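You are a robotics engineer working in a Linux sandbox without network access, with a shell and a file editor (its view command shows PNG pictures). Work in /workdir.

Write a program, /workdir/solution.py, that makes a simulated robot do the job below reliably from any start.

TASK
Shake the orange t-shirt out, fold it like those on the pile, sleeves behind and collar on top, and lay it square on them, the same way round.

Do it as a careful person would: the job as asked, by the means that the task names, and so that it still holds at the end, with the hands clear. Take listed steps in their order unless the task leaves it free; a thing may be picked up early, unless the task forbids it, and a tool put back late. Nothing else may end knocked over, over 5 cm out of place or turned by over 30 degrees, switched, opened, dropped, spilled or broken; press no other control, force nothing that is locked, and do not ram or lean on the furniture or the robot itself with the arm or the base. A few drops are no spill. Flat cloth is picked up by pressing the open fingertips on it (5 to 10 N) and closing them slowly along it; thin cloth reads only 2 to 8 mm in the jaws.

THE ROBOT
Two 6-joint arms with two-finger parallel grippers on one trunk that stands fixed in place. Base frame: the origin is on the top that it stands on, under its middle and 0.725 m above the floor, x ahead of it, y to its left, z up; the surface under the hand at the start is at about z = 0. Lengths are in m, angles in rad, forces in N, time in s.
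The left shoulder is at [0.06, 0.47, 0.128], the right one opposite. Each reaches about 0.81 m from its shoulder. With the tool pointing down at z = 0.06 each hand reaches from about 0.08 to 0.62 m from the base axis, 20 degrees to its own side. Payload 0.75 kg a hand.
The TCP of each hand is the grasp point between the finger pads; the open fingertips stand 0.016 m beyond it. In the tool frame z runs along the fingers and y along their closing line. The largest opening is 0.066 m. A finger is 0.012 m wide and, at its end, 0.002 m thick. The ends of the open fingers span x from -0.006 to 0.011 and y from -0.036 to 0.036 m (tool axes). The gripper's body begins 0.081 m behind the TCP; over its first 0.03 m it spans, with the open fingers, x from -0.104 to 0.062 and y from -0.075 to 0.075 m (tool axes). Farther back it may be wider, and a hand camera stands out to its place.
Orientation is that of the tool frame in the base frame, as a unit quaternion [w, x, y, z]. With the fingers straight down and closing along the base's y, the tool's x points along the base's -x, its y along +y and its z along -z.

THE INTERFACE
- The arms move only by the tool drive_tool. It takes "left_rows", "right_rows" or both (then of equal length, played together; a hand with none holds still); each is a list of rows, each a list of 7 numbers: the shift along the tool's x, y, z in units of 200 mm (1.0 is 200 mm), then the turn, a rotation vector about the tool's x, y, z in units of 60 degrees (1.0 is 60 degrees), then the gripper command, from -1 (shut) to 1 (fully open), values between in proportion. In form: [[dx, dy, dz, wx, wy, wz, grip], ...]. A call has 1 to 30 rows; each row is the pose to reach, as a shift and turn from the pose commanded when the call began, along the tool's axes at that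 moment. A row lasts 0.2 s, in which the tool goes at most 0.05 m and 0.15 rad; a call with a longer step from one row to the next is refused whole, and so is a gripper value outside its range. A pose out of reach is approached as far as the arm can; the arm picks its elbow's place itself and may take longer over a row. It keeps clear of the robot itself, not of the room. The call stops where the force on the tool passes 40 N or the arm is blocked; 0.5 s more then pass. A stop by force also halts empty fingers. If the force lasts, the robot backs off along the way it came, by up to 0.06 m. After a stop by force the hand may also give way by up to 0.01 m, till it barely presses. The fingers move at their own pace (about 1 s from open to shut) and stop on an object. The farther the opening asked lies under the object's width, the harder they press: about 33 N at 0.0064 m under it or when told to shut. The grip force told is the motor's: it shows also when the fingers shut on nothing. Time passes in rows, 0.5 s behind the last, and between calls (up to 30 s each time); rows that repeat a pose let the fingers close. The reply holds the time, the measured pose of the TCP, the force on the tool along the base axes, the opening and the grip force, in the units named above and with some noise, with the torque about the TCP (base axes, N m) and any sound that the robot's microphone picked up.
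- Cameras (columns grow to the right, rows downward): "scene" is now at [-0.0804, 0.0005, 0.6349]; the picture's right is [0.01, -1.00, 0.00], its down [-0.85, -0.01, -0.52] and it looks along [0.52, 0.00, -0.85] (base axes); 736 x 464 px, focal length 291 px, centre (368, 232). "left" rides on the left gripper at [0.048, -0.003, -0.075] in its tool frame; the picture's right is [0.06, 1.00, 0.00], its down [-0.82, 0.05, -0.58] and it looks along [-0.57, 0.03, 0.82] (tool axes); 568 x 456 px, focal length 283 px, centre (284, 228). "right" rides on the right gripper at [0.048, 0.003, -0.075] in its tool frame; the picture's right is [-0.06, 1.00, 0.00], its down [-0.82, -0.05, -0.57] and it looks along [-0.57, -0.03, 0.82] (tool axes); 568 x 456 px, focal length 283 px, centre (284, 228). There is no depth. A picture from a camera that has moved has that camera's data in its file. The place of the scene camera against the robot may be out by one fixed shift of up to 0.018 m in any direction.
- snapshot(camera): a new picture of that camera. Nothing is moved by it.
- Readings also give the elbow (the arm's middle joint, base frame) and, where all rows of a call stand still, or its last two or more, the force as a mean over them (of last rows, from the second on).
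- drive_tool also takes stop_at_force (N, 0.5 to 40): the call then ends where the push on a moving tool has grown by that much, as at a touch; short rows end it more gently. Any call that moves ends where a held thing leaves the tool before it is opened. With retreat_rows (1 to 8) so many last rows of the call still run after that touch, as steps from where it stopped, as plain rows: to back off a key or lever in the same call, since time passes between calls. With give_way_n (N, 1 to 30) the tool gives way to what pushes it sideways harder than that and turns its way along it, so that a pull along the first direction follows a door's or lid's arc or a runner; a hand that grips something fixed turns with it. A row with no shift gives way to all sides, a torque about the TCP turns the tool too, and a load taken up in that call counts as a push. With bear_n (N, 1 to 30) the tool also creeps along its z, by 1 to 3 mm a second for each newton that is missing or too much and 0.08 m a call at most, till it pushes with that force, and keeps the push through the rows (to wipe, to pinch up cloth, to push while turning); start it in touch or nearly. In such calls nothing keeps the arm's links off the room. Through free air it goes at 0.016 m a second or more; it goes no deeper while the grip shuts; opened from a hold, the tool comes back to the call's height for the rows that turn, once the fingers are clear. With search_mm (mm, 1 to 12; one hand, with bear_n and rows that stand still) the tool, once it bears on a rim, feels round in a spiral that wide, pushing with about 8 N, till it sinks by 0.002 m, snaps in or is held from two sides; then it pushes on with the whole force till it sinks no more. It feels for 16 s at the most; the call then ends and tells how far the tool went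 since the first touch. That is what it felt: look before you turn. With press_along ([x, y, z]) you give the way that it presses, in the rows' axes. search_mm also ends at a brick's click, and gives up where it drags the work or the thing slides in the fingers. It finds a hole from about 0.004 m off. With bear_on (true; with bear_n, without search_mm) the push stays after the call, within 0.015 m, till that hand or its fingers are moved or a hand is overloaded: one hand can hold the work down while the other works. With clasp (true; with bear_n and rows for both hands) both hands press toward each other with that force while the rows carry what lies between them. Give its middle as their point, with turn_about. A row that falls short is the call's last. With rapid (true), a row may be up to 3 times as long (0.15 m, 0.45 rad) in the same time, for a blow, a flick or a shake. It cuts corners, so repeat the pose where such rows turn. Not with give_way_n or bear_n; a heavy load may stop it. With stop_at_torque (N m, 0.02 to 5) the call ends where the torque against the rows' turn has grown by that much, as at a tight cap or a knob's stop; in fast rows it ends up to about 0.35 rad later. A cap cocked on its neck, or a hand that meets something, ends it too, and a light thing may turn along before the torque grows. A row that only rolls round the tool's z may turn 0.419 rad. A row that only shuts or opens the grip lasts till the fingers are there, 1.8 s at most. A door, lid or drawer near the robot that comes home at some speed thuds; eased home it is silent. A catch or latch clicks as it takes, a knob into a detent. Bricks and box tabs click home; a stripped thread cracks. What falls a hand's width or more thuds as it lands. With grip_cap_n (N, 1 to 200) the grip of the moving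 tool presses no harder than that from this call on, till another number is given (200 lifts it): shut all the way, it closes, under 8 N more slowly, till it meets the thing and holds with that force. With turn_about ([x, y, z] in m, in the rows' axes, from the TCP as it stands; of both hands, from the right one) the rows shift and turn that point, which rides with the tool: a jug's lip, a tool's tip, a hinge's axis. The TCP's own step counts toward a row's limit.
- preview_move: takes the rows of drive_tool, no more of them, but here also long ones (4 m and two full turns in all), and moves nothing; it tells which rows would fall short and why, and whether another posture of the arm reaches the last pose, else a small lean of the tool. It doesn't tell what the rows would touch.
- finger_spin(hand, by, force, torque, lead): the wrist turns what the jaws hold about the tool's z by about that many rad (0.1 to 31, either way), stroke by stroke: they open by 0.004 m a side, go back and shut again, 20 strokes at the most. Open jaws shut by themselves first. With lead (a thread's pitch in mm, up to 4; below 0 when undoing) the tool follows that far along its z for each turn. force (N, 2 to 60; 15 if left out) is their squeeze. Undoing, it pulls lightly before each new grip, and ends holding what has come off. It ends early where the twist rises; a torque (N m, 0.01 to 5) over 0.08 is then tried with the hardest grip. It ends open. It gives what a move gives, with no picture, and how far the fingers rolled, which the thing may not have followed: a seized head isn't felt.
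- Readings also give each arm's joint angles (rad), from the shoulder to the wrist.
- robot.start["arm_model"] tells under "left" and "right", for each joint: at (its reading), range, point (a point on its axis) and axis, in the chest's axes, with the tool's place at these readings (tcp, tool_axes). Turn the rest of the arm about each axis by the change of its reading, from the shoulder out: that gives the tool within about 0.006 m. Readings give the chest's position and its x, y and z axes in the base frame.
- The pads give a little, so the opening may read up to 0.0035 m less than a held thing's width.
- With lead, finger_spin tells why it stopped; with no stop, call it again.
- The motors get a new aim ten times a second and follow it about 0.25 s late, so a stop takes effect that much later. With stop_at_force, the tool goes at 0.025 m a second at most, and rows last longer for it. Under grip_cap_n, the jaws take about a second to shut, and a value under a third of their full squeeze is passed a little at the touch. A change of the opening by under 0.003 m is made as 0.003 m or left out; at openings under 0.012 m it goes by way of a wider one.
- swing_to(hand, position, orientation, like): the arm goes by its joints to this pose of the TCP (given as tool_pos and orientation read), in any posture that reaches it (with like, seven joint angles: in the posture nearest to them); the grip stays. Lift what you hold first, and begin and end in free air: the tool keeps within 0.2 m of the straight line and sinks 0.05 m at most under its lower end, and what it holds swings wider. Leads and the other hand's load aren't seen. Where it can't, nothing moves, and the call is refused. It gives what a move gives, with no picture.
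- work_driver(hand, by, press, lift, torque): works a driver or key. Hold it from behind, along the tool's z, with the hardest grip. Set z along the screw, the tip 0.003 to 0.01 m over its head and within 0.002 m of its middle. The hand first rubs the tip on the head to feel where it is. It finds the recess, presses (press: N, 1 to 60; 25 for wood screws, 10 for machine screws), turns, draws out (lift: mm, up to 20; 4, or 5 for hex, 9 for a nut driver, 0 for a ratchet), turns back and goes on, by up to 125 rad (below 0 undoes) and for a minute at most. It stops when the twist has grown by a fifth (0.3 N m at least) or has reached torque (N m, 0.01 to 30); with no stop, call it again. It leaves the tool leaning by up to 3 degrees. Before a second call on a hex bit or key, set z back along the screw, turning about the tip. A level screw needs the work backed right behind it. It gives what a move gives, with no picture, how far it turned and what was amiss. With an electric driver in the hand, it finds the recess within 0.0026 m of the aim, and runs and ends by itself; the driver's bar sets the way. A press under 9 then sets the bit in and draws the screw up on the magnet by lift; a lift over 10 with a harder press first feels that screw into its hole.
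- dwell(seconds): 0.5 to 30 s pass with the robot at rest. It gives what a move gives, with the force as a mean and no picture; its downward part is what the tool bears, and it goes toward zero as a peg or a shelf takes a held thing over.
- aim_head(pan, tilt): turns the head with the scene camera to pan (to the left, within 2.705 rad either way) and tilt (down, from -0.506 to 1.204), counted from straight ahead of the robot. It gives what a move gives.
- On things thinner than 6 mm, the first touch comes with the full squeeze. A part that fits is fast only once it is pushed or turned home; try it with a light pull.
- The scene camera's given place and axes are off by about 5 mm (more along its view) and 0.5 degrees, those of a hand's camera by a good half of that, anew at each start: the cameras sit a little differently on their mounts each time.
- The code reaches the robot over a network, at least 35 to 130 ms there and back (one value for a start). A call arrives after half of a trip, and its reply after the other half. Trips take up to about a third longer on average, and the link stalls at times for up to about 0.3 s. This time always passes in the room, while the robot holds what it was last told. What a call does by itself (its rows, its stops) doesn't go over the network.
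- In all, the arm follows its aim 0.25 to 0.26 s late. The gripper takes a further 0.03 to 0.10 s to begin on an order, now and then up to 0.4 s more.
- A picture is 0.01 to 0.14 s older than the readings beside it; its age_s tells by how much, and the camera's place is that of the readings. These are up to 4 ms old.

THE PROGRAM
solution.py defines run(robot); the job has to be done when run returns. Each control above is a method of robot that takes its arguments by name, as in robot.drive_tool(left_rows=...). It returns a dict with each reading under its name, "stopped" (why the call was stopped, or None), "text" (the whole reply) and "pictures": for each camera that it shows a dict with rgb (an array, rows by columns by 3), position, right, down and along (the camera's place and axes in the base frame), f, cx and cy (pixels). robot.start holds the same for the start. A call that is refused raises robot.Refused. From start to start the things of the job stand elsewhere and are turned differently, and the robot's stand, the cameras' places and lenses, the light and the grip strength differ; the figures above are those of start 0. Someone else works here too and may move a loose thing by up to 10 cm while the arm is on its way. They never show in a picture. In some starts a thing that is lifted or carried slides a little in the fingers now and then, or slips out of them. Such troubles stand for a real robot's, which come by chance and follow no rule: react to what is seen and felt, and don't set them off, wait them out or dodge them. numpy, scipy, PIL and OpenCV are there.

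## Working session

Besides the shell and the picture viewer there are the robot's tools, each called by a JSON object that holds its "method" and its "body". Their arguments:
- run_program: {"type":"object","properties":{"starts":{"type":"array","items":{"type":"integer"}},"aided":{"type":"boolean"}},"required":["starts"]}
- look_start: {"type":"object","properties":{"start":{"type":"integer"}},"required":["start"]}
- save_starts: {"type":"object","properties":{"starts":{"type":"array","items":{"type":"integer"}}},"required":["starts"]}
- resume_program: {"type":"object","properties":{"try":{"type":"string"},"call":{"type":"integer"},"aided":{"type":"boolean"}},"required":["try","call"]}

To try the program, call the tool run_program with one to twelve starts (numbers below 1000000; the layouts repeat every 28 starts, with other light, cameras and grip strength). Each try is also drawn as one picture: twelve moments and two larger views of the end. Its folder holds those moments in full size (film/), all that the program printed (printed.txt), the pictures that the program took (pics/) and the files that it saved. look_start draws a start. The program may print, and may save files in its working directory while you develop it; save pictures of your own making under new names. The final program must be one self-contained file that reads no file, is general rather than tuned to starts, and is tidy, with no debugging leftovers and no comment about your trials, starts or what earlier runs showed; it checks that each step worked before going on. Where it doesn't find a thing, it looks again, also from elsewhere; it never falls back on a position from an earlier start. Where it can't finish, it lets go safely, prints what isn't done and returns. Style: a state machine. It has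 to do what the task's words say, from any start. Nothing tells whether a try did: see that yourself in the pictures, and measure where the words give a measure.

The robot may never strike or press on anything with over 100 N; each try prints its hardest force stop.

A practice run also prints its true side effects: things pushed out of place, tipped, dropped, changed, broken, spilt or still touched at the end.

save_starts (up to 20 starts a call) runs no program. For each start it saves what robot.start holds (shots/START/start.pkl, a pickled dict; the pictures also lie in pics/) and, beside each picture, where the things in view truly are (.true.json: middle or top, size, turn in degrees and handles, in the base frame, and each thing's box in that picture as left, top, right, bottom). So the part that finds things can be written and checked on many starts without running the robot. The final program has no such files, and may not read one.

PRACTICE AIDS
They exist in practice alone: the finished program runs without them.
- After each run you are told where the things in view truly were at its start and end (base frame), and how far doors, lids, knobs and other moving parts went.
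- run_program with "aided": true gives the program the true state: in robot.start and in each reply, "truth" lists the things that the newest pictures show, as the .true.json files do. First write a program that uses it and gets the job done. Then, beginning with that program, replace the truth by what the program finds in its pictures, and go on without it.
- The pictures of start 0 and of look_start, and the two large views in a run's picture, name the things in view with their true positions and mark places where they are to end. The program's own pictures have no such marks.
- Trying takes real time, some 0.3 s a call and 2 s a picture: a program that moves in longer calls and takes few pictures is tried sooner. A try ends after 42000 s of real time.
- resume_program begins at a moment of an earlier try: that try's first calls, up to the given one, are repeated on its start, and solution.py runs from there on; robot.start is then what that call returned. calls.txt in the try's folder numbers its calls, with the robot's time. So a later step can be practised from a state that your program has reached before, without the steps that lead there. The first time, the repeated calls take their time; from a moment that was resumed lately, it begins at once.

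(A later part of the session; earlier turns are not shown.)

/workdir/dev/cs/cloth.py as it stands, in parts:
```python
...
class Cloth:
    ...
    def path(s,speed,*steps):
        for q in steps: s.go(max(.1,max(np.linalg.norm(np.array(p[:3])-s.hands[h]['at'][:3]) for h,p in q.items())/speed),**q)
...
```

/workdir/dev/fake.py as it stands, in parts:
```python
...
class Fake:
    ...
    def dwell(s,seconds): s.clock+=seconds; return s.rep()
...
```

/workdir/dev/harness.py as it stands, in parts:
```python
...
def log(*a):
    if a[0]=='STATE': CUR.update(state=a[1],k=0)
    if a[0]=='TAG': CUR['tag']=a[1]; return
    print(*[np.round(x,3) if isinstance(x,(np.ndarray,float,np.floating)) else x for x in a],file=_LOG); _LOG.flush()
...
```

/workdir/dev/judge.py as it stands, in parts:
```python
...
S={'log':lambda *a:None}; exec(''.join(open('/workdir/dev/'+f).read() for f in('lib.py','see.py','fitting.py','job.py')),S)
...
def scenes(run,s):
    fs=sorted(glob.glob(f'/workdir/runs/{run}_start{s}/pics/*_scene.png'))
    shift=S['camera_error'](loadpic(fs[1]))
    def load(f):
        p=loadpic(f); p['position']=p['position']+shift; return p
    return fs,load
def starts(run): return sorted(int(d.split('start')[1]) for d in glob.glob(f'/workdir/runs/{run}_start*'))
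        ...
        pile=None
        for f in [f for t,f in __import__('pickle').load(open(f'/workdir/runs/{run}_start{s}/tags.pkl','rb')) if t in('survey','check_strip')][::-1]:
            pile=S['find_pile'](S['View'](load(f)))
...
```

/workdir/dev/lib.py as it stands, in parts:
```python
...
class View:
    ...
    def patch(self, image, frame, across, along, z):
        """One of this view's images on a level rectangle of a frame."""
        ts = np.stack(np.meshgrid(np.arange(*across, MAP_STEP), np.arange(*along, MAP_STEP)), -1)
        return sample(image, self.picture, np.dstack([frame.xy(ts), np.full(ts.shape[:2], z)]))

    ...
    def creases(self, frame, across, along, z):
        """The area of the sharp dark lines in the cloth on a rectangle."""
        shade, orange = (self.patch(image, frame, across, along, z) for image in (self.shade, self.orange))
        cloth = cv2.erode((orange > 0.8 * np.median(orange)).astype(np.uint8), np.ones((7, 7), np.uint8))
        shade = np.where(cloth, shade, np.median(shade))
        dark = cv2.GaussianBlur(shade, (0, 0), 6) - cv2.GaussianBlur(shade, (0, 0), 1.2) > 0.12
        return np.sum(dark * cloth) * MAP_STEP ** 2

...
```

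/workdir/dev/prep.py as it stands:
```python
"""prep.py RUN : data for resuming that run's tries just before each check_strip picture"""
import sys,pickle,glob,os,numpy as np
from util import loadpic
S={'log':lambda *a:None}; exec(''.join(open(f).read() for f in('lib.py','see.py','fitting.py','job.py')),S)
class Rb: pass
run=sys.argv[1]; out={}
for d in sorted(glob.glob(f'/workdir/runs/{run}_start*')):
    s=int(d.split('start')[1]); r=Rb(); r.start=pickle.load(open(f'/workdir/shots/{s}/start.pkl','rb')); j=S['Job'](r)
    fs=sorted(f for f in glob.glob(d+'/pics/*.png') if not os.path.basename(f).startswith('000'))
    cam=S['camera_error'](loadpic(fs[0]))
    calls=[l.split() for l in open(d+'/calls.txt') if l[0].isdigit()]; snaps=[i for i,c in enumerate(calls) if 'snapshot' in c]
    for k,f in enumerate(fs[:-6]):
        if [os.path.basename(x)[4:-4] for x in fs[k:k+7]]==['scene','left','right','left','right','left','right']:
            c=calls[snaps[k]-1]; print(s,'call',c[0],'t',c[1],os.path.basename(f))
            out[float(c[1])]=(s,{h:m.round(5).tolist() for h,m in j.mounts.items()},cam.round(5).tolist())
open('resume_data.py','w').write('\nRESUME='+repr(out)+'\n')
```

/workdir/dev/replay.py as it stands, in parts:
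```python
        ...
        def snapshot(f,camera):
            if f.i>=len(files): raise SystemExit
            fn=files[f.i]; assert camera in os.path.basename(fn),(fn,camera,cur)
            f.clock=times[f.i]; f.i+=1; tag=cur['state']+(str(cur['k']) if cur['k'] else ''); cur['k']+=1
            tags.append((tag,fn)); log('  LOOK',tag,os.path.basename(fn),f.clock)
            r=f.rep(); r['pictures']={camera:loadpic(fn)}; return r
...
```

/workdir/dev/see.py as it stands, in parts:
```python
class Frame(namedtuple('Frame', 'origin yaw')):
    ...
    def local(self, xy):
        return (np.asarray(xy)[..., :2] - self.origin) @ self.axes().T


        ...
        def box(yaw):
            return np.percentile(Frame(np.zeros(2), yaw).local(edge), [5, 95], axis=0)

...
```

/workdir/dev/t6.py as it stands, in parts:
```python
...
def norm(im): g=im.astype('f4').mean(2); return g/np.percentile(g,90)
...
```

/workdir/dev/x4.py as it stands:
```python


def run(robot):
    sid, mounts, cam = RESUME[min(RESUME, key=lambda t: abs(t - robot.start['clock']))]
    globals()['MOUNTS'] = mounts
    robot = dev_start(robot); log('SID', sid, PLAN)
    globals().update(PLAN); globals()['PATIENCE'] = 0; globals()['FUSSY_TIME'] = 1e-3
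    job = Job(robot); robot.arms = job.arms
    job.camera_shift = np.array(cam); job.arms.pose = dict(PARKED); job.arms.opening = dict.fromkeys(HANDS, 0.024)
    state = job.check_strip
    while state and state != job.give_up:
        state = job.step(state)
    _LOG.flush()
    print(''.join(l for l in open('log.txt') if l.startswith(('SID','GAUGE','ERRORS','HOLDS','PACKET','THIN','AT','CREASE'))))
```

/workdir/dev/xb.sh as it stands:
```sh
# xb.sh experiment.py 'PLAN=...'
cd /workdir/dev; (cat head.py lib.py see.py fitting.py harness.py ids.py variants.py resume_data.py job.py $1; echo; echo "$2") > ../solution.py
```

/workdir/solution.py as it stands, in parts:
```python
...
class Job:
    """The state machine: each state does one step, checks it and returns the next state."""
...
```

View /workdir/runs/041_start167/film.png

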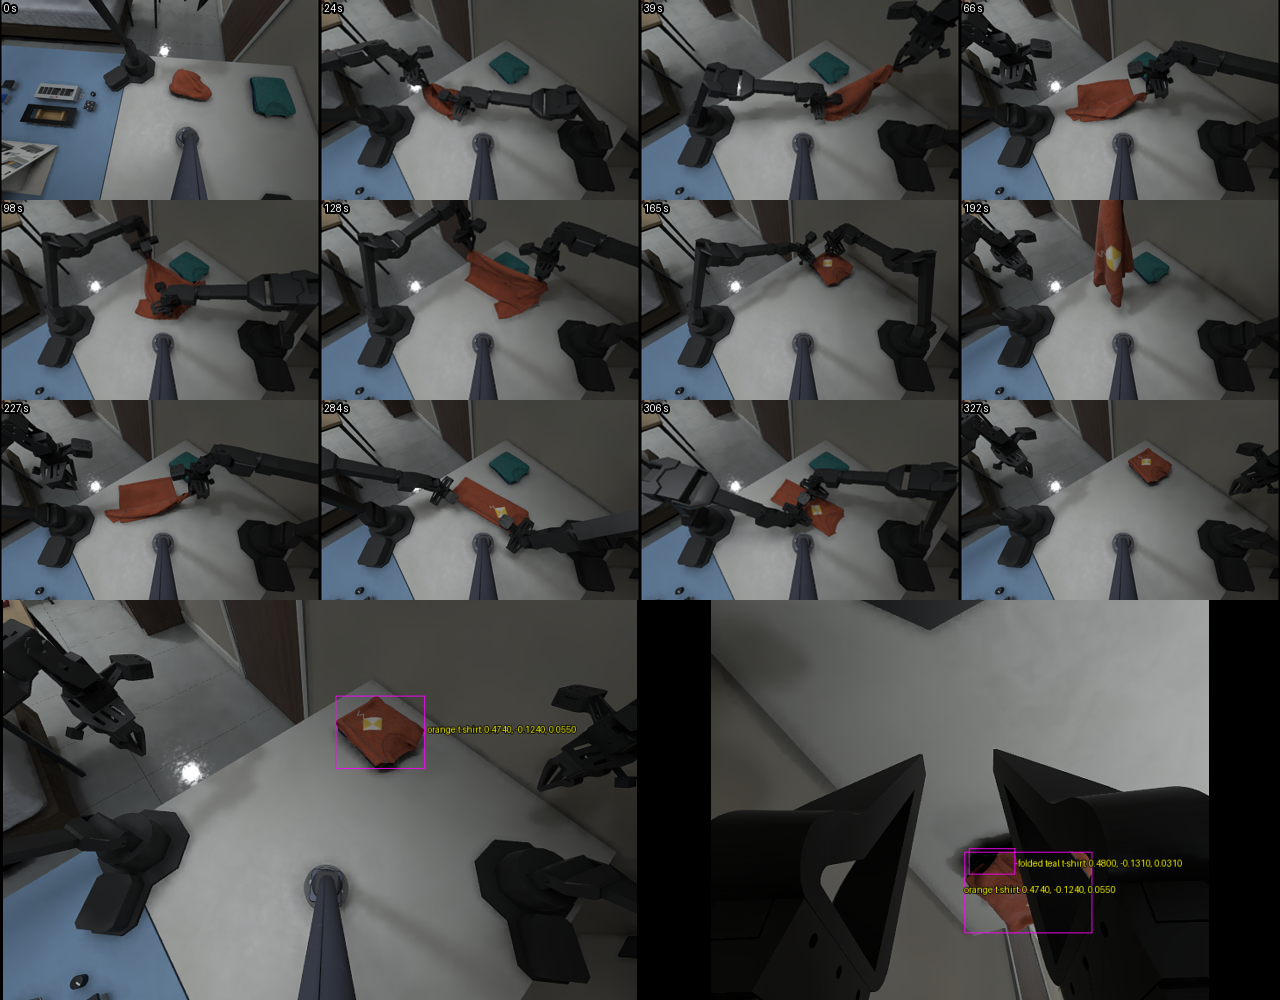

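```bash
cd /workdir/dev; ls /workdir/runs | sed 's/_start.*//' | uniq -c | tr '\n' ' '; cat > tc.py <<'E'
import pickle
from judge import *
a=math.radians(46); A=np.array([[math.sin(a),-math.cos(a)],[math.cos(a),math.sin(a)]])
for d in sorted(glob.glob('/workdir/runs/0[23]*')):
    if not os.path.exists(d+'/rec.pkl'): continue
    rec=pickle.load(open(d+'/rec.pkl','rb'))
    tr=[r[3]['truth'] for r in rec if r[3].get('truth')]
    if not tr: continue
    o=[x for x in tr[-1] if 'orange' in x['name']]
    p=[x for t in tr for x in t if 'teal' in x['name']]
    if not o or not p or o[0]['centre'][2]<0.05: continue
    o=o[0]; p=p[-1]; f=lambda x:(1e3*(A@(np.array(x[:2])-p['centre'][:2]))).round().astype(int).tolist()+[round(1e3*x[2])]
    c=np.array([f(x) for x in o['corners']])
    try:
        run,s=os.path.basename(d).split('_start'); fs,load=scenes(run,s)
        pile=next(q for q in (S['find_pile'](S['View'](load(x))) for x in fs[::-1]) if q)
        sh=S['shirt_shape'](S['View'](load(fs[-1])),S['PACKET_HEIGHTS']); box=np.percentile(pile.frame.local(sh.points),[.1,99.9],axis=0)
        m=(box.T*1000).round().astype(int).tolist()
    except Exception as e: m=None
    print(os.path.basename(d),c.tolist(),'top',o['top_z'],'meas',m)
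print(p)
E
python3 tc.py
```

```text
      1 002       1 004       4 005      12 006       4 007      12 008      12 009      12 010       1 011       1 012      12 013      12 014      12 015      12 016      12 017      12 018      12 019      12 020      12 021      12 023       1 024       1 025       1 026      12 027      12 028      12 029      12 030       1 032       1 033       1 034       1 035       1 036       1 037       2 038       4 039       2 040      12 041 020_start0 [[-70, 105, 58], [-100, -95, 45], [100, -111, 69], [99, 104, 57]] top 0.073 meas None
020_start10 [[-86, 110, 66], [-103, -81, 40], [82, -112, 55], [95, 111, 66]] top 0.076 meas None
020_start13 [[-89, 110, 67], [-98, -82, 49], [101, -83, 56], [90, 117, 61]] top 0.084 meas None
020_start22 [[-82, 98, 68], [-101, -80, 48], [102, -82, 56], [87, 105, 53]] top 0.082 meas None
020_start24 [[-77, 107, 52], [-91, -83, 63], [109, -63, 33], [95, 120, 56]] top 0.091 meas None
020_start3 [[-100, 109, 64], [-113, -94, 40], [103, -82, 46], [94, 104, 59]] top 0.074 meas None
020_start7 [[-213, -145, 2], [-163, -293, 8], [-12, -175, 111], [-57, -114, 62]] top 0.405 meas None
021_start12 [[-375, -257, 106], [-321, -382, 205], [-240, -339, 145], [-309, -217, 187]] top 0.38 meas None
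021_start15 [[-75, 117, 56], [-82, -97, 77], [143, -41, 9], [88, 112, 52]] top 0.083 meas None
021_start16 [[-98, 97, 55], [-85, -104, 58], [104, -65, 41], [80, 115, 64]] top 0.079 meas None
021_start17 [[-93, 115, 63], [-87, -95, 44], [95, -88, 61], [76, 117, 61]] top 0.08 meas None
021_start18 [[-89, 104, 59], [-92, -106, 39], [105, -77, 45], [68, 121, 64]] top 0.083 meas None
021_start19 [[-77, 110, 65], [-118, -88, 59], [99, -65, 51], [82, 111, 60]] top 0.078 meas None
021_start2 [[-89, 113, 66], [-120, -87, 35], [95, -79, 60], [84, 109, 58]] top 0.083 meas None
021_start20 [[-97, 98, 62], [-115, -98, 56], [65, -100, 61], [87, 105, 65]] top 0.081 meas None
021_start21 [[-69, 119, 66], [-100, -81, 58], [94, -70, 51], [89, 117, 53]] top 0.083 meas None
021_start25 [[-79, 113, 70], [-85, -88, 54], [92, -86, 58], [90, 118, 63]] top 0.074 meas None
021_start26 [[-76, 109, 67], [-94, -98, 48], [93, -87, 55], [92, 100, 54]] top 0.082 meas None
026_start117 [[-82, 105, 64], [-108, -84, 40], [112, -81, 51], [85, 110, 65]] top 0.085 meas [[-104, 111], [-107, 127]]
028_start12 [[-123, -58, 56], [92, -89, 48], [107, 101, 56], [-56, 113, 54]] top 0.075 meas [[-102, 92], [-92, 127]]
028_start13 [[-86, 112, 54], [-115, -74, 46], [94, -90, 49], [97, 107, 55]] top 0.074 meas [[-97, 111], [-112, 130]]
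028_start14 [[-78, 119, 61], [-94, -85, 51], [99, -77, 56], [95, 118, 64]] top 0.077 meas [[-104, 108], [-100, 125]]
028_start15 [[-77, 112, 61], [-101, -84, 43], [92, -91, 56], [76, 104, 62]] top 0.08 meas [[-94, 98], [-109, 116]]
028_start16 [[-84, 105, 49], [-89, -95, 44], [98, -89, 43], [83, 110, 59]] top 0.075 meas [[-85, 111], [-104, 116]]
028_start18 [[-92, 103, 57], [-102, -89, 48], [110, -72, 52], [76, 122, 57]] top 0.078 meas [[-126, 108], [-143, 101]]
028_start19 [[-79, 110, 52], [-92, -102, 56], [74, -98, 59], [82, 104, 54]] top 0.076 meas [[-97, 90], [-113, 120]]
028_start20 [[-80, 116, 64], [-108, -78, 48], [97, -84, 51], [87, 107, 59]] top 0.078 meas [[-103, 88], [-100, 119]]
028_start22 [[-84, 107, 50], [-98, -83, 48], [92, -91, 62], [97, 109, 63]] top 0.076 meas [[-94, 111], [-98, 121]]
029_start12 [[-91, 110, 65], [-96, -97, 57], [80, -91, 58], [88, 106, 52]] top 0.077 meas [[-92, 93], [-103, 117]]
029_start13 [[-79, 107, 58], [-101, -92, 52], [85, -97, 50], [89, 108, 62]] top 0.074 meas [[-87, 110], [-113, 123]]
029_start17 [[-88, 103, 59], [-87, -100, 63], [107, -81, 61], [83, 111, 54]] top 0.073 meas [[-86, 112], [-108, 115]]
029_start19 [[-117, -82, 49], [82, -95, 42], [82, 93, 61], [-77, 108, 61]] top 0.075 meas [[-90, 92], [-124, 115]]
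029_start21 [[-82, 99, 57], [-101, -89, 42], [110, -83, 43], [76, 103, 60]] top 0.079 meas [[-101, 98], [-109, 119]]
029_start23 [[-77, 113, 61], [-103, -82, 57], [93, -86, 58], [87, 107, 62]] top 0.078 meas [[-97, 104], [-104, 121]]
029_start24 [[-114, -84, 57], [77, -97, 63], [78, 112, 55], [-84, 109, 53]] top 0.073 meas [[-105, 90], [-107, 117]]
029_start25 [[-82, 115, 49], [-109, -86, 62], [75, -98, 54], [82, 103, 59]] top 0.076 meas [[-106, 99], [-105, 117]]
029_start26 [[-75, 110, 63], [-92, -90, 62], [92, -91, 65], [85, 118, 59]] top 0.076 meas [[-94, 108], [-101, 121]]
029_start27 [[-79, 112, 55], [-107, -89, 56], [87, -100, 52], [87, 107, 69]] top 0.077 meas [[-101, 99], [-112, 118]]
029_start3 [[-82, 98, 63], [-80, -98, 55], [104, -87, 55], [88, 117, 62]] top 0.081 meas [[-91, 112], [-103, 122]]
029_start8 [[-77, 99, 64], [-98, -87, 49], [94, -100, 61], [92, 102, 58]] top 0.083 meas [[-91, 107], [-111, 114]]
[]
```

```bash
cd /workdir/dev; sed -i "s/for k,f in enumerate(fs\[:-6\]):/for k,f in enumerate(fs[:-4]):/; s/fs\[k:k+7\]\]==\['scene','left','right','left','right','left','right'\]/fs[k:k+5]]==['scene','left','right','left','right']/" prep.py; python3 prep.py 041; cat ids.py | cut -c1-300; cat variants.py; ls /workdir/runs/029_start12/pics | grep png | tr '\n' ' '; grep -n "LOOK" /workdir/runs/029_start12/log.txt | tail -12; sed -n 95,112p /workdir/runs/041_start164/calls.txt | head -0; sed -n 66,96p /workdir/runs/041_start164/calls.txt
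```

```text
164 call 65 t 134.8 080_scene.png
164 call 145 t 274.8 168_scene.png
164 call 238 t 457.2 266_scene.png
164 call 330 t 642.8 359_scene.png
165 call 62 t 122.1 074_scene.png
165 call 173 t 317.8 196_scene.png
165 call 259 t 485.7 285_scene.png
166 call 62 t 117.5 075_scene.png
167 call 71 t 133.7 086_scene.png
167 call 154 t 287.8 178_scene.png
168 call 62 t 124.1 075_scene.png
168 call 176 t 344.5 199_scene.png
168 call 278 t 537.2 302_scene.png
169 call 78 t 148.7 095_scene.png
170 call 122 t 237.7 142_scene.png
171 call 62 t 121.8 075_scene.png
171 call 142 t 268.9 164_scene.png
172 call 78 t 143.7 094_scene.png
172 call 158 t 287.0 182_scene.png
173 call 134 t 268.4 157_scene.png
173 call 226 t 445.0 253_scene.png
174 call 62 t 120.6 075_scene.png
174 call 154 t 282.0 176_scene.png
175 call 75 t 162.0 090_scene.png
175 call 158 t 310.3 180_scene.png
175 call 239 t 459.6 263_scene.png
IDS={0: [0.3348, 0.3858, 0.3, -0.4705], 1: [0.3162, 0.4204, 0.2932, -0.4114], 2: [0.2607, 0.3864, 0.3002, -0.4698], 3: [0.3218, 0.3705, 0.3004, -0.4696], 4: [0.3367, 0.4742, 0.3003, -0.4701], 5: [0.2766, 0.3146, 0.2932, -0.4118], 6: [0.3072, 0.3771, 0.2931, -0.4114], 7: [0.2504, 0.3364, 0.2932, -0.4
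def start_id(robot):
    v=np.array(list(robot.start['left_tool_pos'][:2])+list(robot.start['right_tool_pos'][:2]))
    return min(IDS,key=lambda k:np.abs(v-IDS[k]).sum())

def variant(s):
    return {}
000_left.png 000_right.png 000_scene.png 002_scene.png 003_scene.png 010_scene.png 012_scene.png 020_scene.png 022_scene.png 029_scene.png 031_scene.png 033_scene.png 042_scene.png 044_scene.png 047_left.png 060_scene.png 063_scene.png 065_scene.png 068_right.png 078_scene.png 080_scene.png 083_left.png 084_right.png 086_left.png 087_right.png 091_left.png 092_right.png 098_scene.png 101_scene.png 105_scene.png 106_scene.png 110_scene.png 112_scene.png 119_scene.png 121_scene.png 128_scene.png 130_scene.png 132_scene.png 140_scene.png 142_scene.png 145_left.png 153_scene.png 156_scene.png 158_scene.png 161_right.png 170_scene.png 172_scene.png 175_left.png 176_right.png 178_left.png 179_right.png 182_left.png 183_right.png 189_scene.png 192_scene.png 196_scene.png 198_scene.png 269:LOOK fold_sides
274:LOOK check_strip
280:LOOK gauge
283:LOOK gauge1
287:LOOK gauge2
290:LOOK gauge3
297:LOOK take_strip
300:LOOK take_strip1
311:LOOK hangP
317:LOOK ready
325:LOOK drape
330:LOOK inspect
66 134.9 s snapshot
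67 137.9 s drive_tool
68 139.5 s drive_tool
69 139.5 s snapshot
70 139.6 s snapshot
71 141.6 s drive_tool
72 142.8 s drive_tool
73 142.9 s snapshot
74 143.0 s snapshot
75 143.8 s drive_tool
76 144.8 s drive_tool
77 153.0 s drive_tool
78 155.0 s drive_tool
79 156.8 s drive_tool
80 157.6 s drive_tool
81 158.4 s drive_tool
82 159.4 s drive_tool
83 160.4 s drive_tool
84 161.4 s drive_tool
85 162.6 s drive_tool
86 163.6 s drive_tool
87 164.7 s drive_tool
88 164.7 s snapshot
89 168.5 s drive_tool
90 170.9 s drive_tool
91 173.2 s drive_tool
92 173.2 s snapshot
93 176.2 s drive_tool
94 176.3 s snapshot
95 178.3 s drive_tool
96 179.3 s drive_tool
```

```bash
cd /workdir/dev; cp x4.py x6.py; cat >> x6.py <<'E'

def _peek(self, tag):
    log('TAG', tag); self.robot.snapshot(camera='scene')
    if tag == 'hangP':
        for s in (1, 2, 4):
            self.robot.dwell(seconds=s); self.robot.snapshot(camera='scene')
Job.peek = _peek
E
sh xb.sh x6.py 'PLAN={}'; python3 -m py_compile ../solution.py
```

```text
(no output)
```

{"method": "resume_program", "body": {"try": "041_start164", "call": 65, "aided": true}}

```text
start 164: the program ran to its end; ended at 178 s after 34 calls; force stops 0; side effects: none; picture: runs/043_start164/film.png
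truly, at the start (base frame, m): orange t-shirt middle [0.124, 0.169, 0.03], its own corners (two of the hem, then the upper outer ends) [[0.155, 0.19, 0.002], [0.195, 0.147, 0.002], [0.177, 0.185, 0.023], [0.104, 0.142, 0.001]], the middle of its top edge [0.155, 0.104, 0.003], 21% lying open
truly, at the end (base frame, m): orange t-shirt middle [0.474, -0.055, 0.054], its own corners (two of the hem, then the upper outer ends) [[0.447, -0.16, 0.047], [0.356, -0.066, 0.046], [0.432, -0.114, 0.062], [0.444, -0.079, 0.047]], the middle of its top edge [0.409, -0.139, 0.043], 28% lying open
inspect: the shirt does not lie smooth and square on the pile
SID 164 {}
GAUGE [2.411 4.503] [ 9.419 13.281]
ERRORS [  1.171 -10.164] [2.044 5.645]
HOLDS [-41.513   0.833] [42.823  0.611]
AT [-0.05  -0.15   0.261] [ 0.048 -0.151  0.275] 0.101
AT [-0.049 -0.136  0.244] [ 0.05  -0.136  0.255] 0.101
AT [-0.049 -0.099  0.224] [ 0.051 -0.103  0.214] 0.101
AT [-0.051 -0.064  0.177] [ 0.05  -0.067  0.183] 0.101
AT [-0.052 -0.021  0.145] [ 0.051 -0.024  0.147] 0.101
AT [-0.053  0.02   0.114] [0.05  0.02  0.112] 0.101
AT [-0.053  0.053  0.097] [0.049 0.055 0.083] 0.101
AT [-0.051  0.088  0.061] [0.051 0.085 0.058] 0.101
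PACKET [-0.021  0.008  0.004 -0.007] neck 0.011 flaws 0.021 0.029 fill 0.886 0
PACKET [-0.021  0.005 -0.001 -0.008] neck 0.005 flaws 0.021 0.026 fill 0.926 0
CREASE 0.52
```

```bash
cd /workdir/runs/043_start164; ls pics | grep png | tr '\n' ' '; cat > /workdir/dev/crop.py <<'E'
import sys,glob,cv2,numpy as np
d=glob.glob(f'/workdir/runs/{sys.argv[1]}*')[0]; fs=sorted(glob.glob(d+'/pics/*_scene.png'))
a,b=map(int,sys.argv[2].split(':')); fs=fs[a:b or None]
x0,y0,x1,y1=map(int,sys.argv[3].split(',')) if len(sys.argv)>3 else (280,30,500,260)
ims=[cv2.resize(np.clip(cv2.imread(f)[y0:y1,x0:x1]*1.5,0,255).astype('u1'),None,fx=2.2,fy=2.2,interpolation=cv2.INTER_CUBIC) for f in fs]
while len(ims)%3: ims.append(ims[0]*0)
cv2.imwrite('/workdir/dev/o.png',np.vstack([np.hstack(ims[i:i+3]) for i in range(0,len(ims),3)]))
E
python3 /workdir/dev/crop.py 043 -7:-1; python3 - <<'E'
import pickle,numpy as np,math
rec=pickle.load(open('/workdir/runs/043_start164/rec.pkl','rb'))
for n,kw,c,r in rec:
    if n=='snapshot' and kw['camera']=='scene':
        o=[x for x in r['truth'] if 'orange' in x['name']][0]; oc=np.array(o['own_corners'])
        print(r['clock'],'hem sep %.3f'%np.linalg.norm(oc[0]-oc[1]),'cuff sep %.3f'%np.linalg.norm(oc[2]-oc[3]),o['own_corners'],o['neck'],o['corners'])
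E
```

```text
084_scene.png 087_left.png 088_right.png 092_left.png 093_right.png 099_scene.png 101_scene.png 103_scene.png 105_scene.png 109_scene.png 116_scene.png 118_scene.png 119_scene.png Traceback (most recent call last):
  File "<stdin>", line 6, in <module>
KeyError: 'clock'
```

View /workdir/dev/o.png

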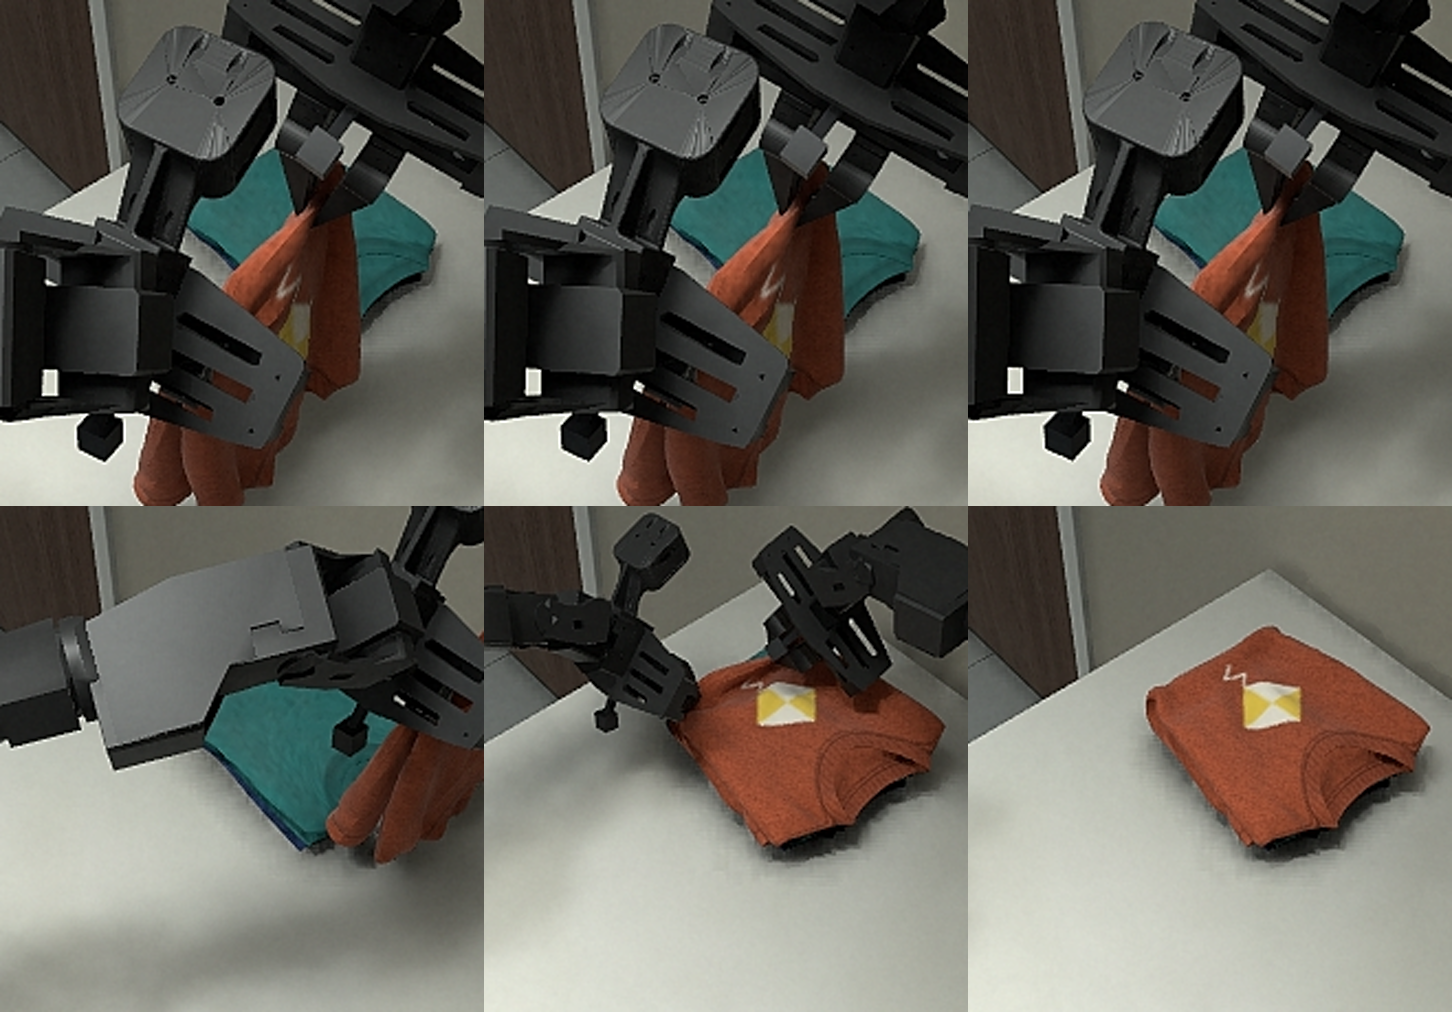

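```bash
python3 - <<'E'
import pickle,numpy as np,math
rec=pickle.load(open('/workdir/runs/043_start164/rec.pkl','rb'))
def fr(o,deg):
    a=math.radians(deg); A=np.array([[math.sin(a),-math.cos(a)],[math.cos(a),math.sin(a)]])
    return lambda x:(1e3*(A@(np.array(x[:2])-o))).round().astype(int).tolist()+[round(1e3*x[2])]
k=0
for n,kw,c,r in rec:
    if n=='snapshot' and kw['camera']=='scene':
        o=[x for x in r['truth'] if 'orange' in x['name']][0]; oc=np.array(o['own_corners'])
        f=fr((.226,-.01),63) if k<5 else fr((.48,-.06),46); k+=1
        print('hem',f(oc[0]),f(oc[1]),'cuff',f(oc[2]),f(oc[3]),'neck',f(o['neck']),'corners',[f(x) for x in o['corners']])
E
```

```text
hem [23, 200, 2] [-40, 206, 2] cuff [52, -140, 6] [-43, -101, 1] neck [-1, -215, 2] corners [[-94, 207, 8], [-90, -203, 10], [70, -217, 7], [85, 204, 11]]
hem [37, 3, 89] [-73, 5, 80] cuff [20, -19, 121] [-5, 14, 128] neck [17, -31, 82] corners [[-102, 39, 91], [-96, -28, 90], [81, -52, 97], [81, 29, 94]]
hem [36, 6, 89] [-73, 7, 80] cuff [19, -20, 121] [-6, 12, 128] neck [16, -33, 83] corners [[-102, 40, 91], [-96, -29, 91], [80, -52, 97], [81, 33, 95]]
hem [35, 6, 89] [-74, 6, 81] cuff [18, -20, 121] [-6, 12, 128] neck [15, -33, 83] corners [[-103, 39, 92], [-97, -28, 91], [80, -51, 98], [80, 33, 95]]
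hem [35, 6, 90] [-74, 6, 82] cuff [18, -20, 122] [-7, 13, 129] neck [15, -32, 84] corners [[-94, 46, 93], [-98, -28, 93], [80, -51, 98], [79, 34, 96]]
hem [45, -122, 64] [-52, -124, 52] cuff [28, -151, 91] [4, -119, 104] neck [35, -162, 57] corners [[-81, -163, 105], [91, -181, 71], [88, -94, 71], [-84, -98, 62]]
hem [45, -94, 47] [-85, -90, 46] cuff [3, -72, 62] [-13, -39, 47] neck [3, -107, 43] corners [[-113, -93, 49], [80, -109, 78], [86, 76, 54], [-93, 87, 57]]
hem [46, -95, 47] [-85, -90, 46] cuff [3, -72, 62] [-13, -39, 47] neck [4, -106, 43] corners [[-91, 98, 56], [-113, -93, 49], [82, -110, 75], [83, 94, 60]]
hem [46, -95, 47] [-85, -90, 46] cuff [3, -72, 62] [-13, -39, 47] neck [4, -106, 43] corners [[-91, 98, 56], [-113, -93, 49], [82, -110, 75], [83, 94, 60]]
```

```bash
cd /workdir/dev; COLS=9 RES=0.0016 python3 tg.py 041 check_strip strip
```

```text
(no output)
```

View /workdir/dev/o.png

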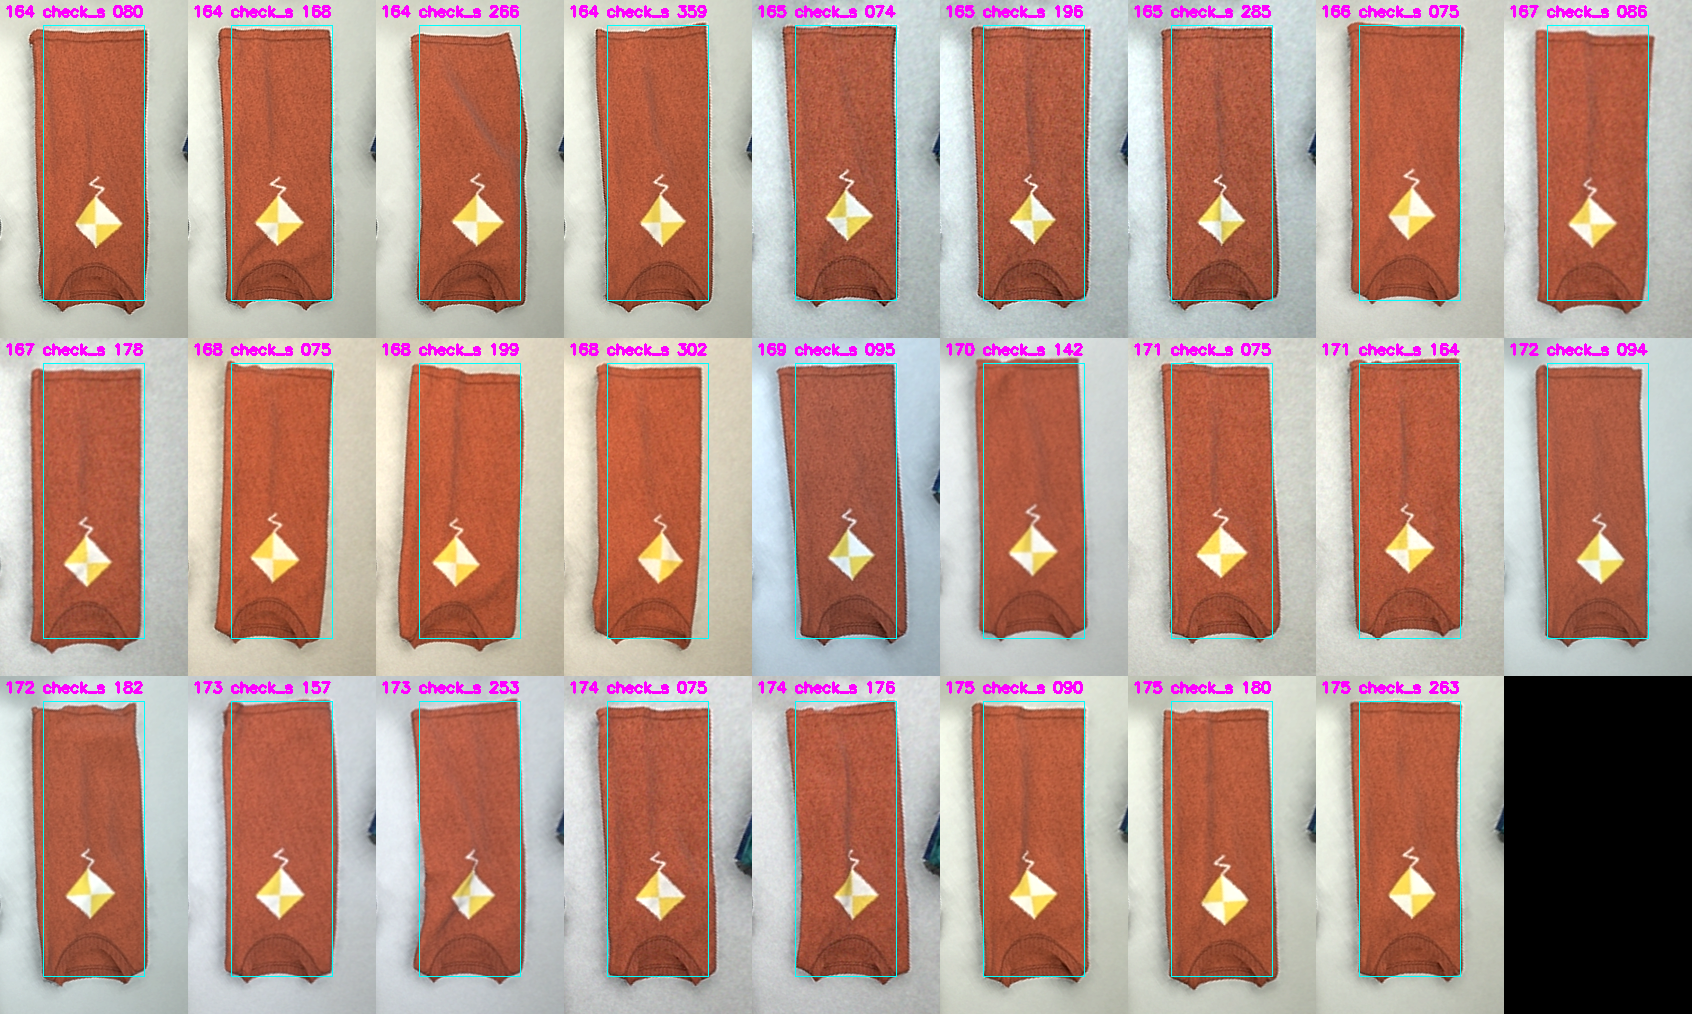

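```bash
cd /workdir/dev; cat > cr.py <<'E'
import pickle
from judge import *
for run in ('030','041'):
  for s in starts(run):
    fs,load=scenes(run,s); pile=None; out=[]
    for t,f in pickle.load(open(f'/workdir/runs/{run}_start{s}/tags.pkl','rb')):
        if t not in('survey','check_strip','drape','inspect'): continue
        v=S['View'](load(f))
        if t in('survey','check_strip'): pile=S['find_pile'](v) or pile; continue
        y=[v.patch(i,pile.frame,(-.08,.08),(-.05,.09),.065) for i in (v.yellow,v.orange)]
        pr=(y[1]<.15)&(y[1]>-.03)&(v.patch(v.shade,pile.frame,(-.08,.08),(-.05,.09),.065)>-.3)
        out.append('%s %.1f/%.1f'%(t[0]+os.path.basename(f)[:3],1e4*v.creases(pile.frame,(-0.085,0.085),(-0.06,0.04),0.062),1e4*v.creases(pile.frame,(-0.085,0.085),(-0.06,0.1),0.062)))
    print(run,s,*out,sep='  ')
E
python3 cr.py; COLS=6 RES=0.0012 python3 tg.py 030 drape pile
```

```text
030  152  d100 9.5/22.4  d187 9.4/23.1  i189 0.1/1.2
030  153  d102 12.4/22.2  i104 2.7/4.0
030  154  d107 1.8/17.0  d193 3.8/20.2  d277 3.6/17.9  i279 1.4/2.2
030  155  d107 10.8/24.5  i109 2.6/5.0
030  156  d099 14.6/23.4  i101 1.0/1.4
030  157  d106 12.6/27.2  i115 0.0/0.3
030  158  d097 13.4/25.9  i099 1.6/2.4
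030  159  d105 14.4/22.1  d213 11.4/21.7  i215 0.0/0.4
030  160  d111 11.0/23.0  d221 9.0/19.4  i223 1.0/1.4
030  161  d103 13.9/18.7  d293 14.4/23.2  d395 8.3/14.4  i397 0.0/0.0
030  162  d103 5.8/20.1  i105 0.1/0.9
030  163  d099 9.7/22.8  i109 0.0/0.1
041  164  d105 10.5/16.6  d192 13.6/21.0  d381 10.2/16.9  i383 0.5/0.5
041  165  d099 10.3/18.2  d219 13.7/23.3  d308 9.6/18.0  i310 0.0/0.0
041  166  d100 9.8/24.2  i102 0.1/0.1
041  167  d111 10.4/24.2  d201 10.4/24.8  i203 0.0/0.6
041  168  d100 12.0/21.0  d325 13.9/26.4  i327 0.2/1.2
041  169  d121 10.8/23.2  i123 0.0/1.1
041  170  d167 12.5/31.4  i169 0.4/0.4
041  171  d100 7.3/18.8  d187 9.4/23.0  i189 0.5/0.5
041  172  d119 8.0/23.5  d205 6.6/20.5  i207 0.1/0.1
041  173  d180 11.3/19.6  d277 11.0/22.2  d288 8.5/19.4  i290 0.0/0.0
041  174  d100 8.3/23.0  d199 7.3/22.5  i201 0.0/0.3
041  175  d114 12.6/22.6  d204 9.2/22.0  d286 8.4/18.0  i288 0.2/0.2
```

View /workdir/dev/o.png

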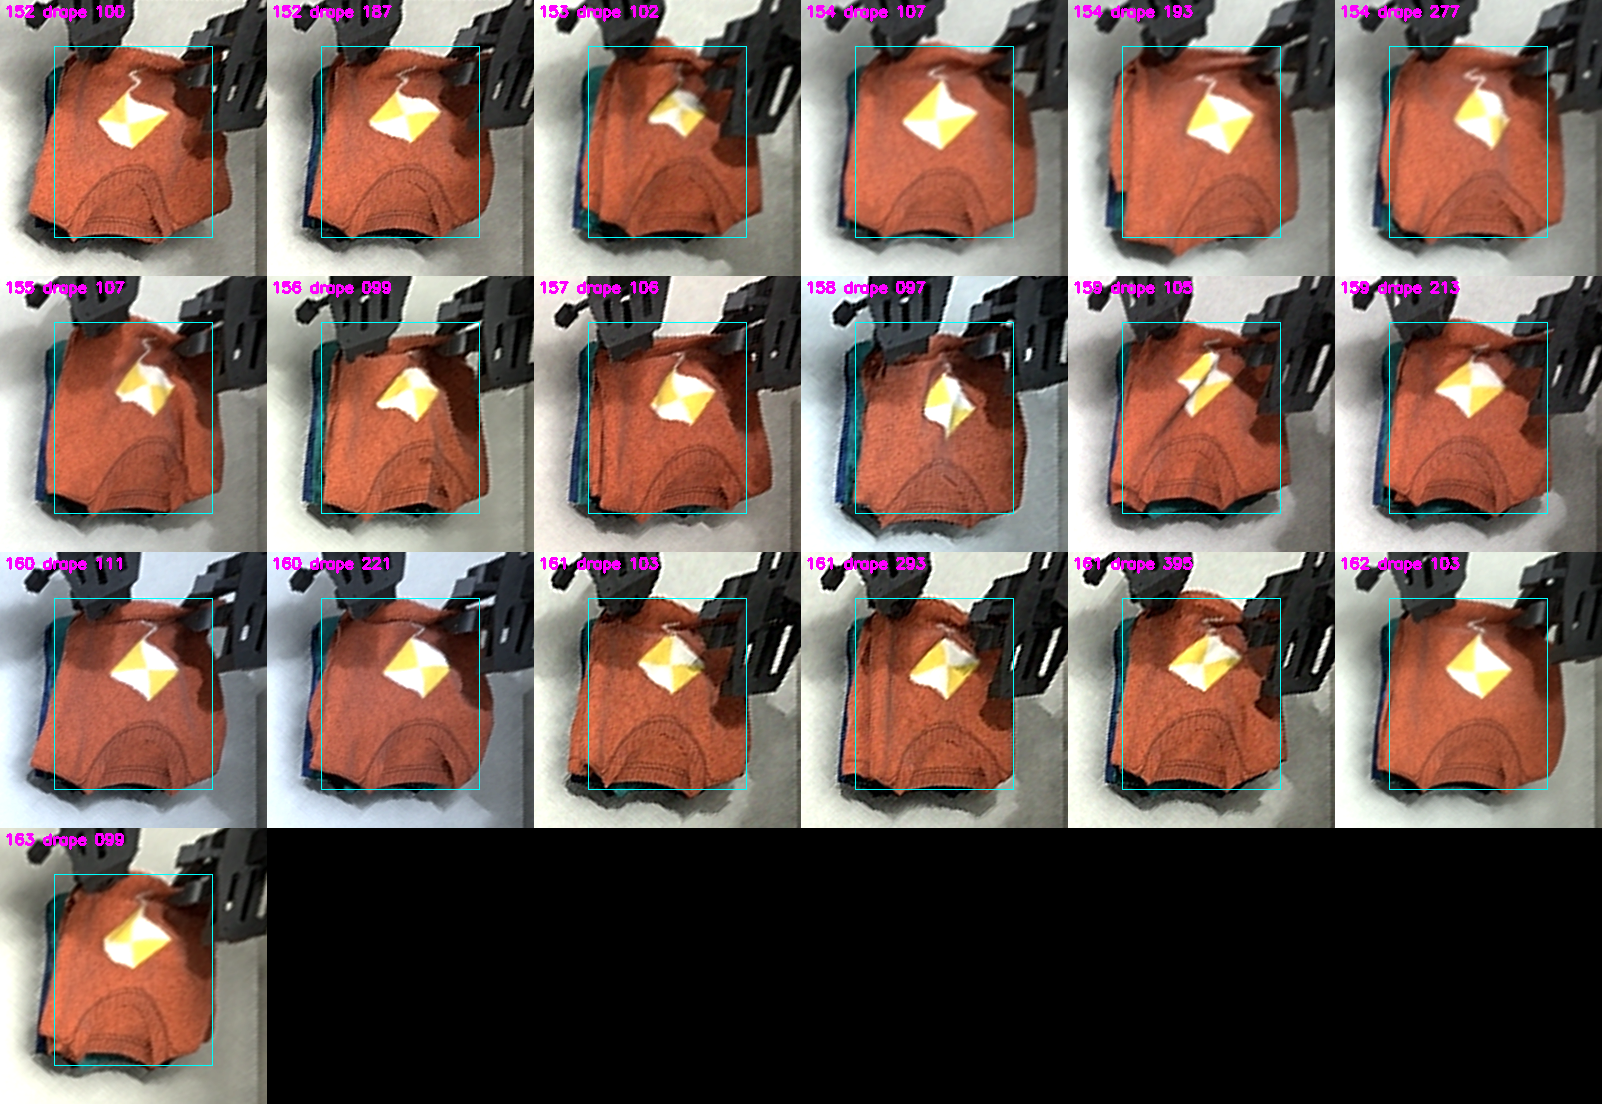

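```bash
cd /workdir/dev; cat > cr.py <<'E'
import pickle
from judge import *
ims=[]
def area(v,fr,along,z):
    o,sh=(v.patch(i,fr,(-.07,.08),along,z) for i in (v.orange,v.shade))
    m=((o<.5*np.median(o))&(sh>np.median(sh)-.25)).astype(np.uint8)
    m=cv2.morphologyEx(m,cv2.MORPH_OPEN,np.ones((3,3)))
    n,lab,st,_=cv2.connectedComponentsWithStats(m); 
    y=v.patch(v.yellow,fr,(-.07,.08),along,z)
    k=np.bincount(lab[(y>.15)&(m>0)],minlength=n).argmax()
    return st[k,4]*4e-6*1e4,st[k,2]*2,st[k,3]*2
for run in ('030','041'):
  for s in starts(run):
    fs,load=scenes(run,s); pile=None; out=[]
    for t,f in pickle.load(open(f'/workdir/runs/{run}_start{s}/tags.pkl','rb')):
        if t not in('survey','check_strip','drape','inspect'): continue
        v=S['View'](load(f))
        if t in('survey','check_strip'):
            pile=S['find_pile'](v) or pile
            if t=='check_strip': out.append('s %.0f'%area(v,S['STRIP'],(-.17,.02),.01)[0])
            continue
        out.append('%s %.1f(%d,%d)'%(t[0]+os.path.basename(f)[:3],*area(v,pile.frame,(-.05,.09),.068)))
    print(run,s,*out,sep='  ')
E
python3 cr.py
```

```text
030  152  s 33  d100 29.3(80,62)  s 32  d187 30.2(82,60)  i189 32.8(80,64)
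030  153  s 30  d102 22.6(66,56)  i104 24.9(68,62)
030  154  s 34  d107 36.8(86,84)  s 32  d193 34.7(76,72)  s 33  d277 30.1(62,84)  i279 30.1(66,72)
030  155  s 34  d107 26.8(66,64)  i109 27.0(70,64)
030  156  s 33  d099 26.6(72,62)  i101 29.1(72,66)
030  157  s 33  d106 30.3(74,64)  i115 29.7(76,64)
030  158  s 33  d097 25.0(56,70)  i099 26.8(62,72)
030  159  s 27  d105 24.9(64,74)  s 29  d213 30.8(80,66)  i215 33.1(80,74)
030  160  s 34  d111 31.9(80,70)  s 32  d221 33.1(76,72)  i223 34.3(78,74)
030  161  s 32  d103 31.7(74,70)  s 33  d293 32.0(80,70)  s 29  d395 32.0(82,70)  i397 33.8(82,80)
030  162  s 31  d103 31.6(74,82)  i105 31.7(76,74)
030  163  s 31  d099 31.4(76,72)  i109 29.2(72,64)
041  164  s 33  d105 29.4(74,64)  s 33  d192 30.5(74,66)  s 36  s 31  d381 31.9(72,78)  i383 35.1(74,90)
041  165  s 32  d099 29.6(70,70)  s 30  d219 28.4(72,68)  s 31  d308 26.9(72,66)  i310 29.4(74,76)
041  166  s 34  d100 29.5(66,82)  i102 32.2(72,88)
041  167  s 32  d111 33.4(78,70)  s 33  d201 31.0(76,68)  i203 34.3(80,94)
041  168  s 33  d100 36.6(80,76)  s 32  s 32  d325 30.7(72,80)  i327 30.8(70,78)
041  169  s 31  d121 33.6(74,74)  i123 32.6(76,70)
041  170  s 33  d167 33.7(76,84)  i169 32.2(76,74)
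041  171  s 35  d100 29.8(74,72)  s 33  d187 32.3(76,82)  i189 31.4(74,74)
041  172  s 34  d119 31.9(72,78)  s 33  d205 33.3(74,82)  i207 31.9(72,78)
041  173  s 33  d180 29.9(74,72)  s 28  d277 29.8(68,76)  d288 31.3(68,78)  i290 31.8(70,80)
041  174  s 33  d100 26.4(74,62)  s 29  d199 26.4(68,64)  i201 28.2(70,70)
041  175  s 32  d114 28.5(78,62)  s 34  d204 29.6(66,78)  s 35  d286 28.3(68,68)  i288 29.6(68,72)
```

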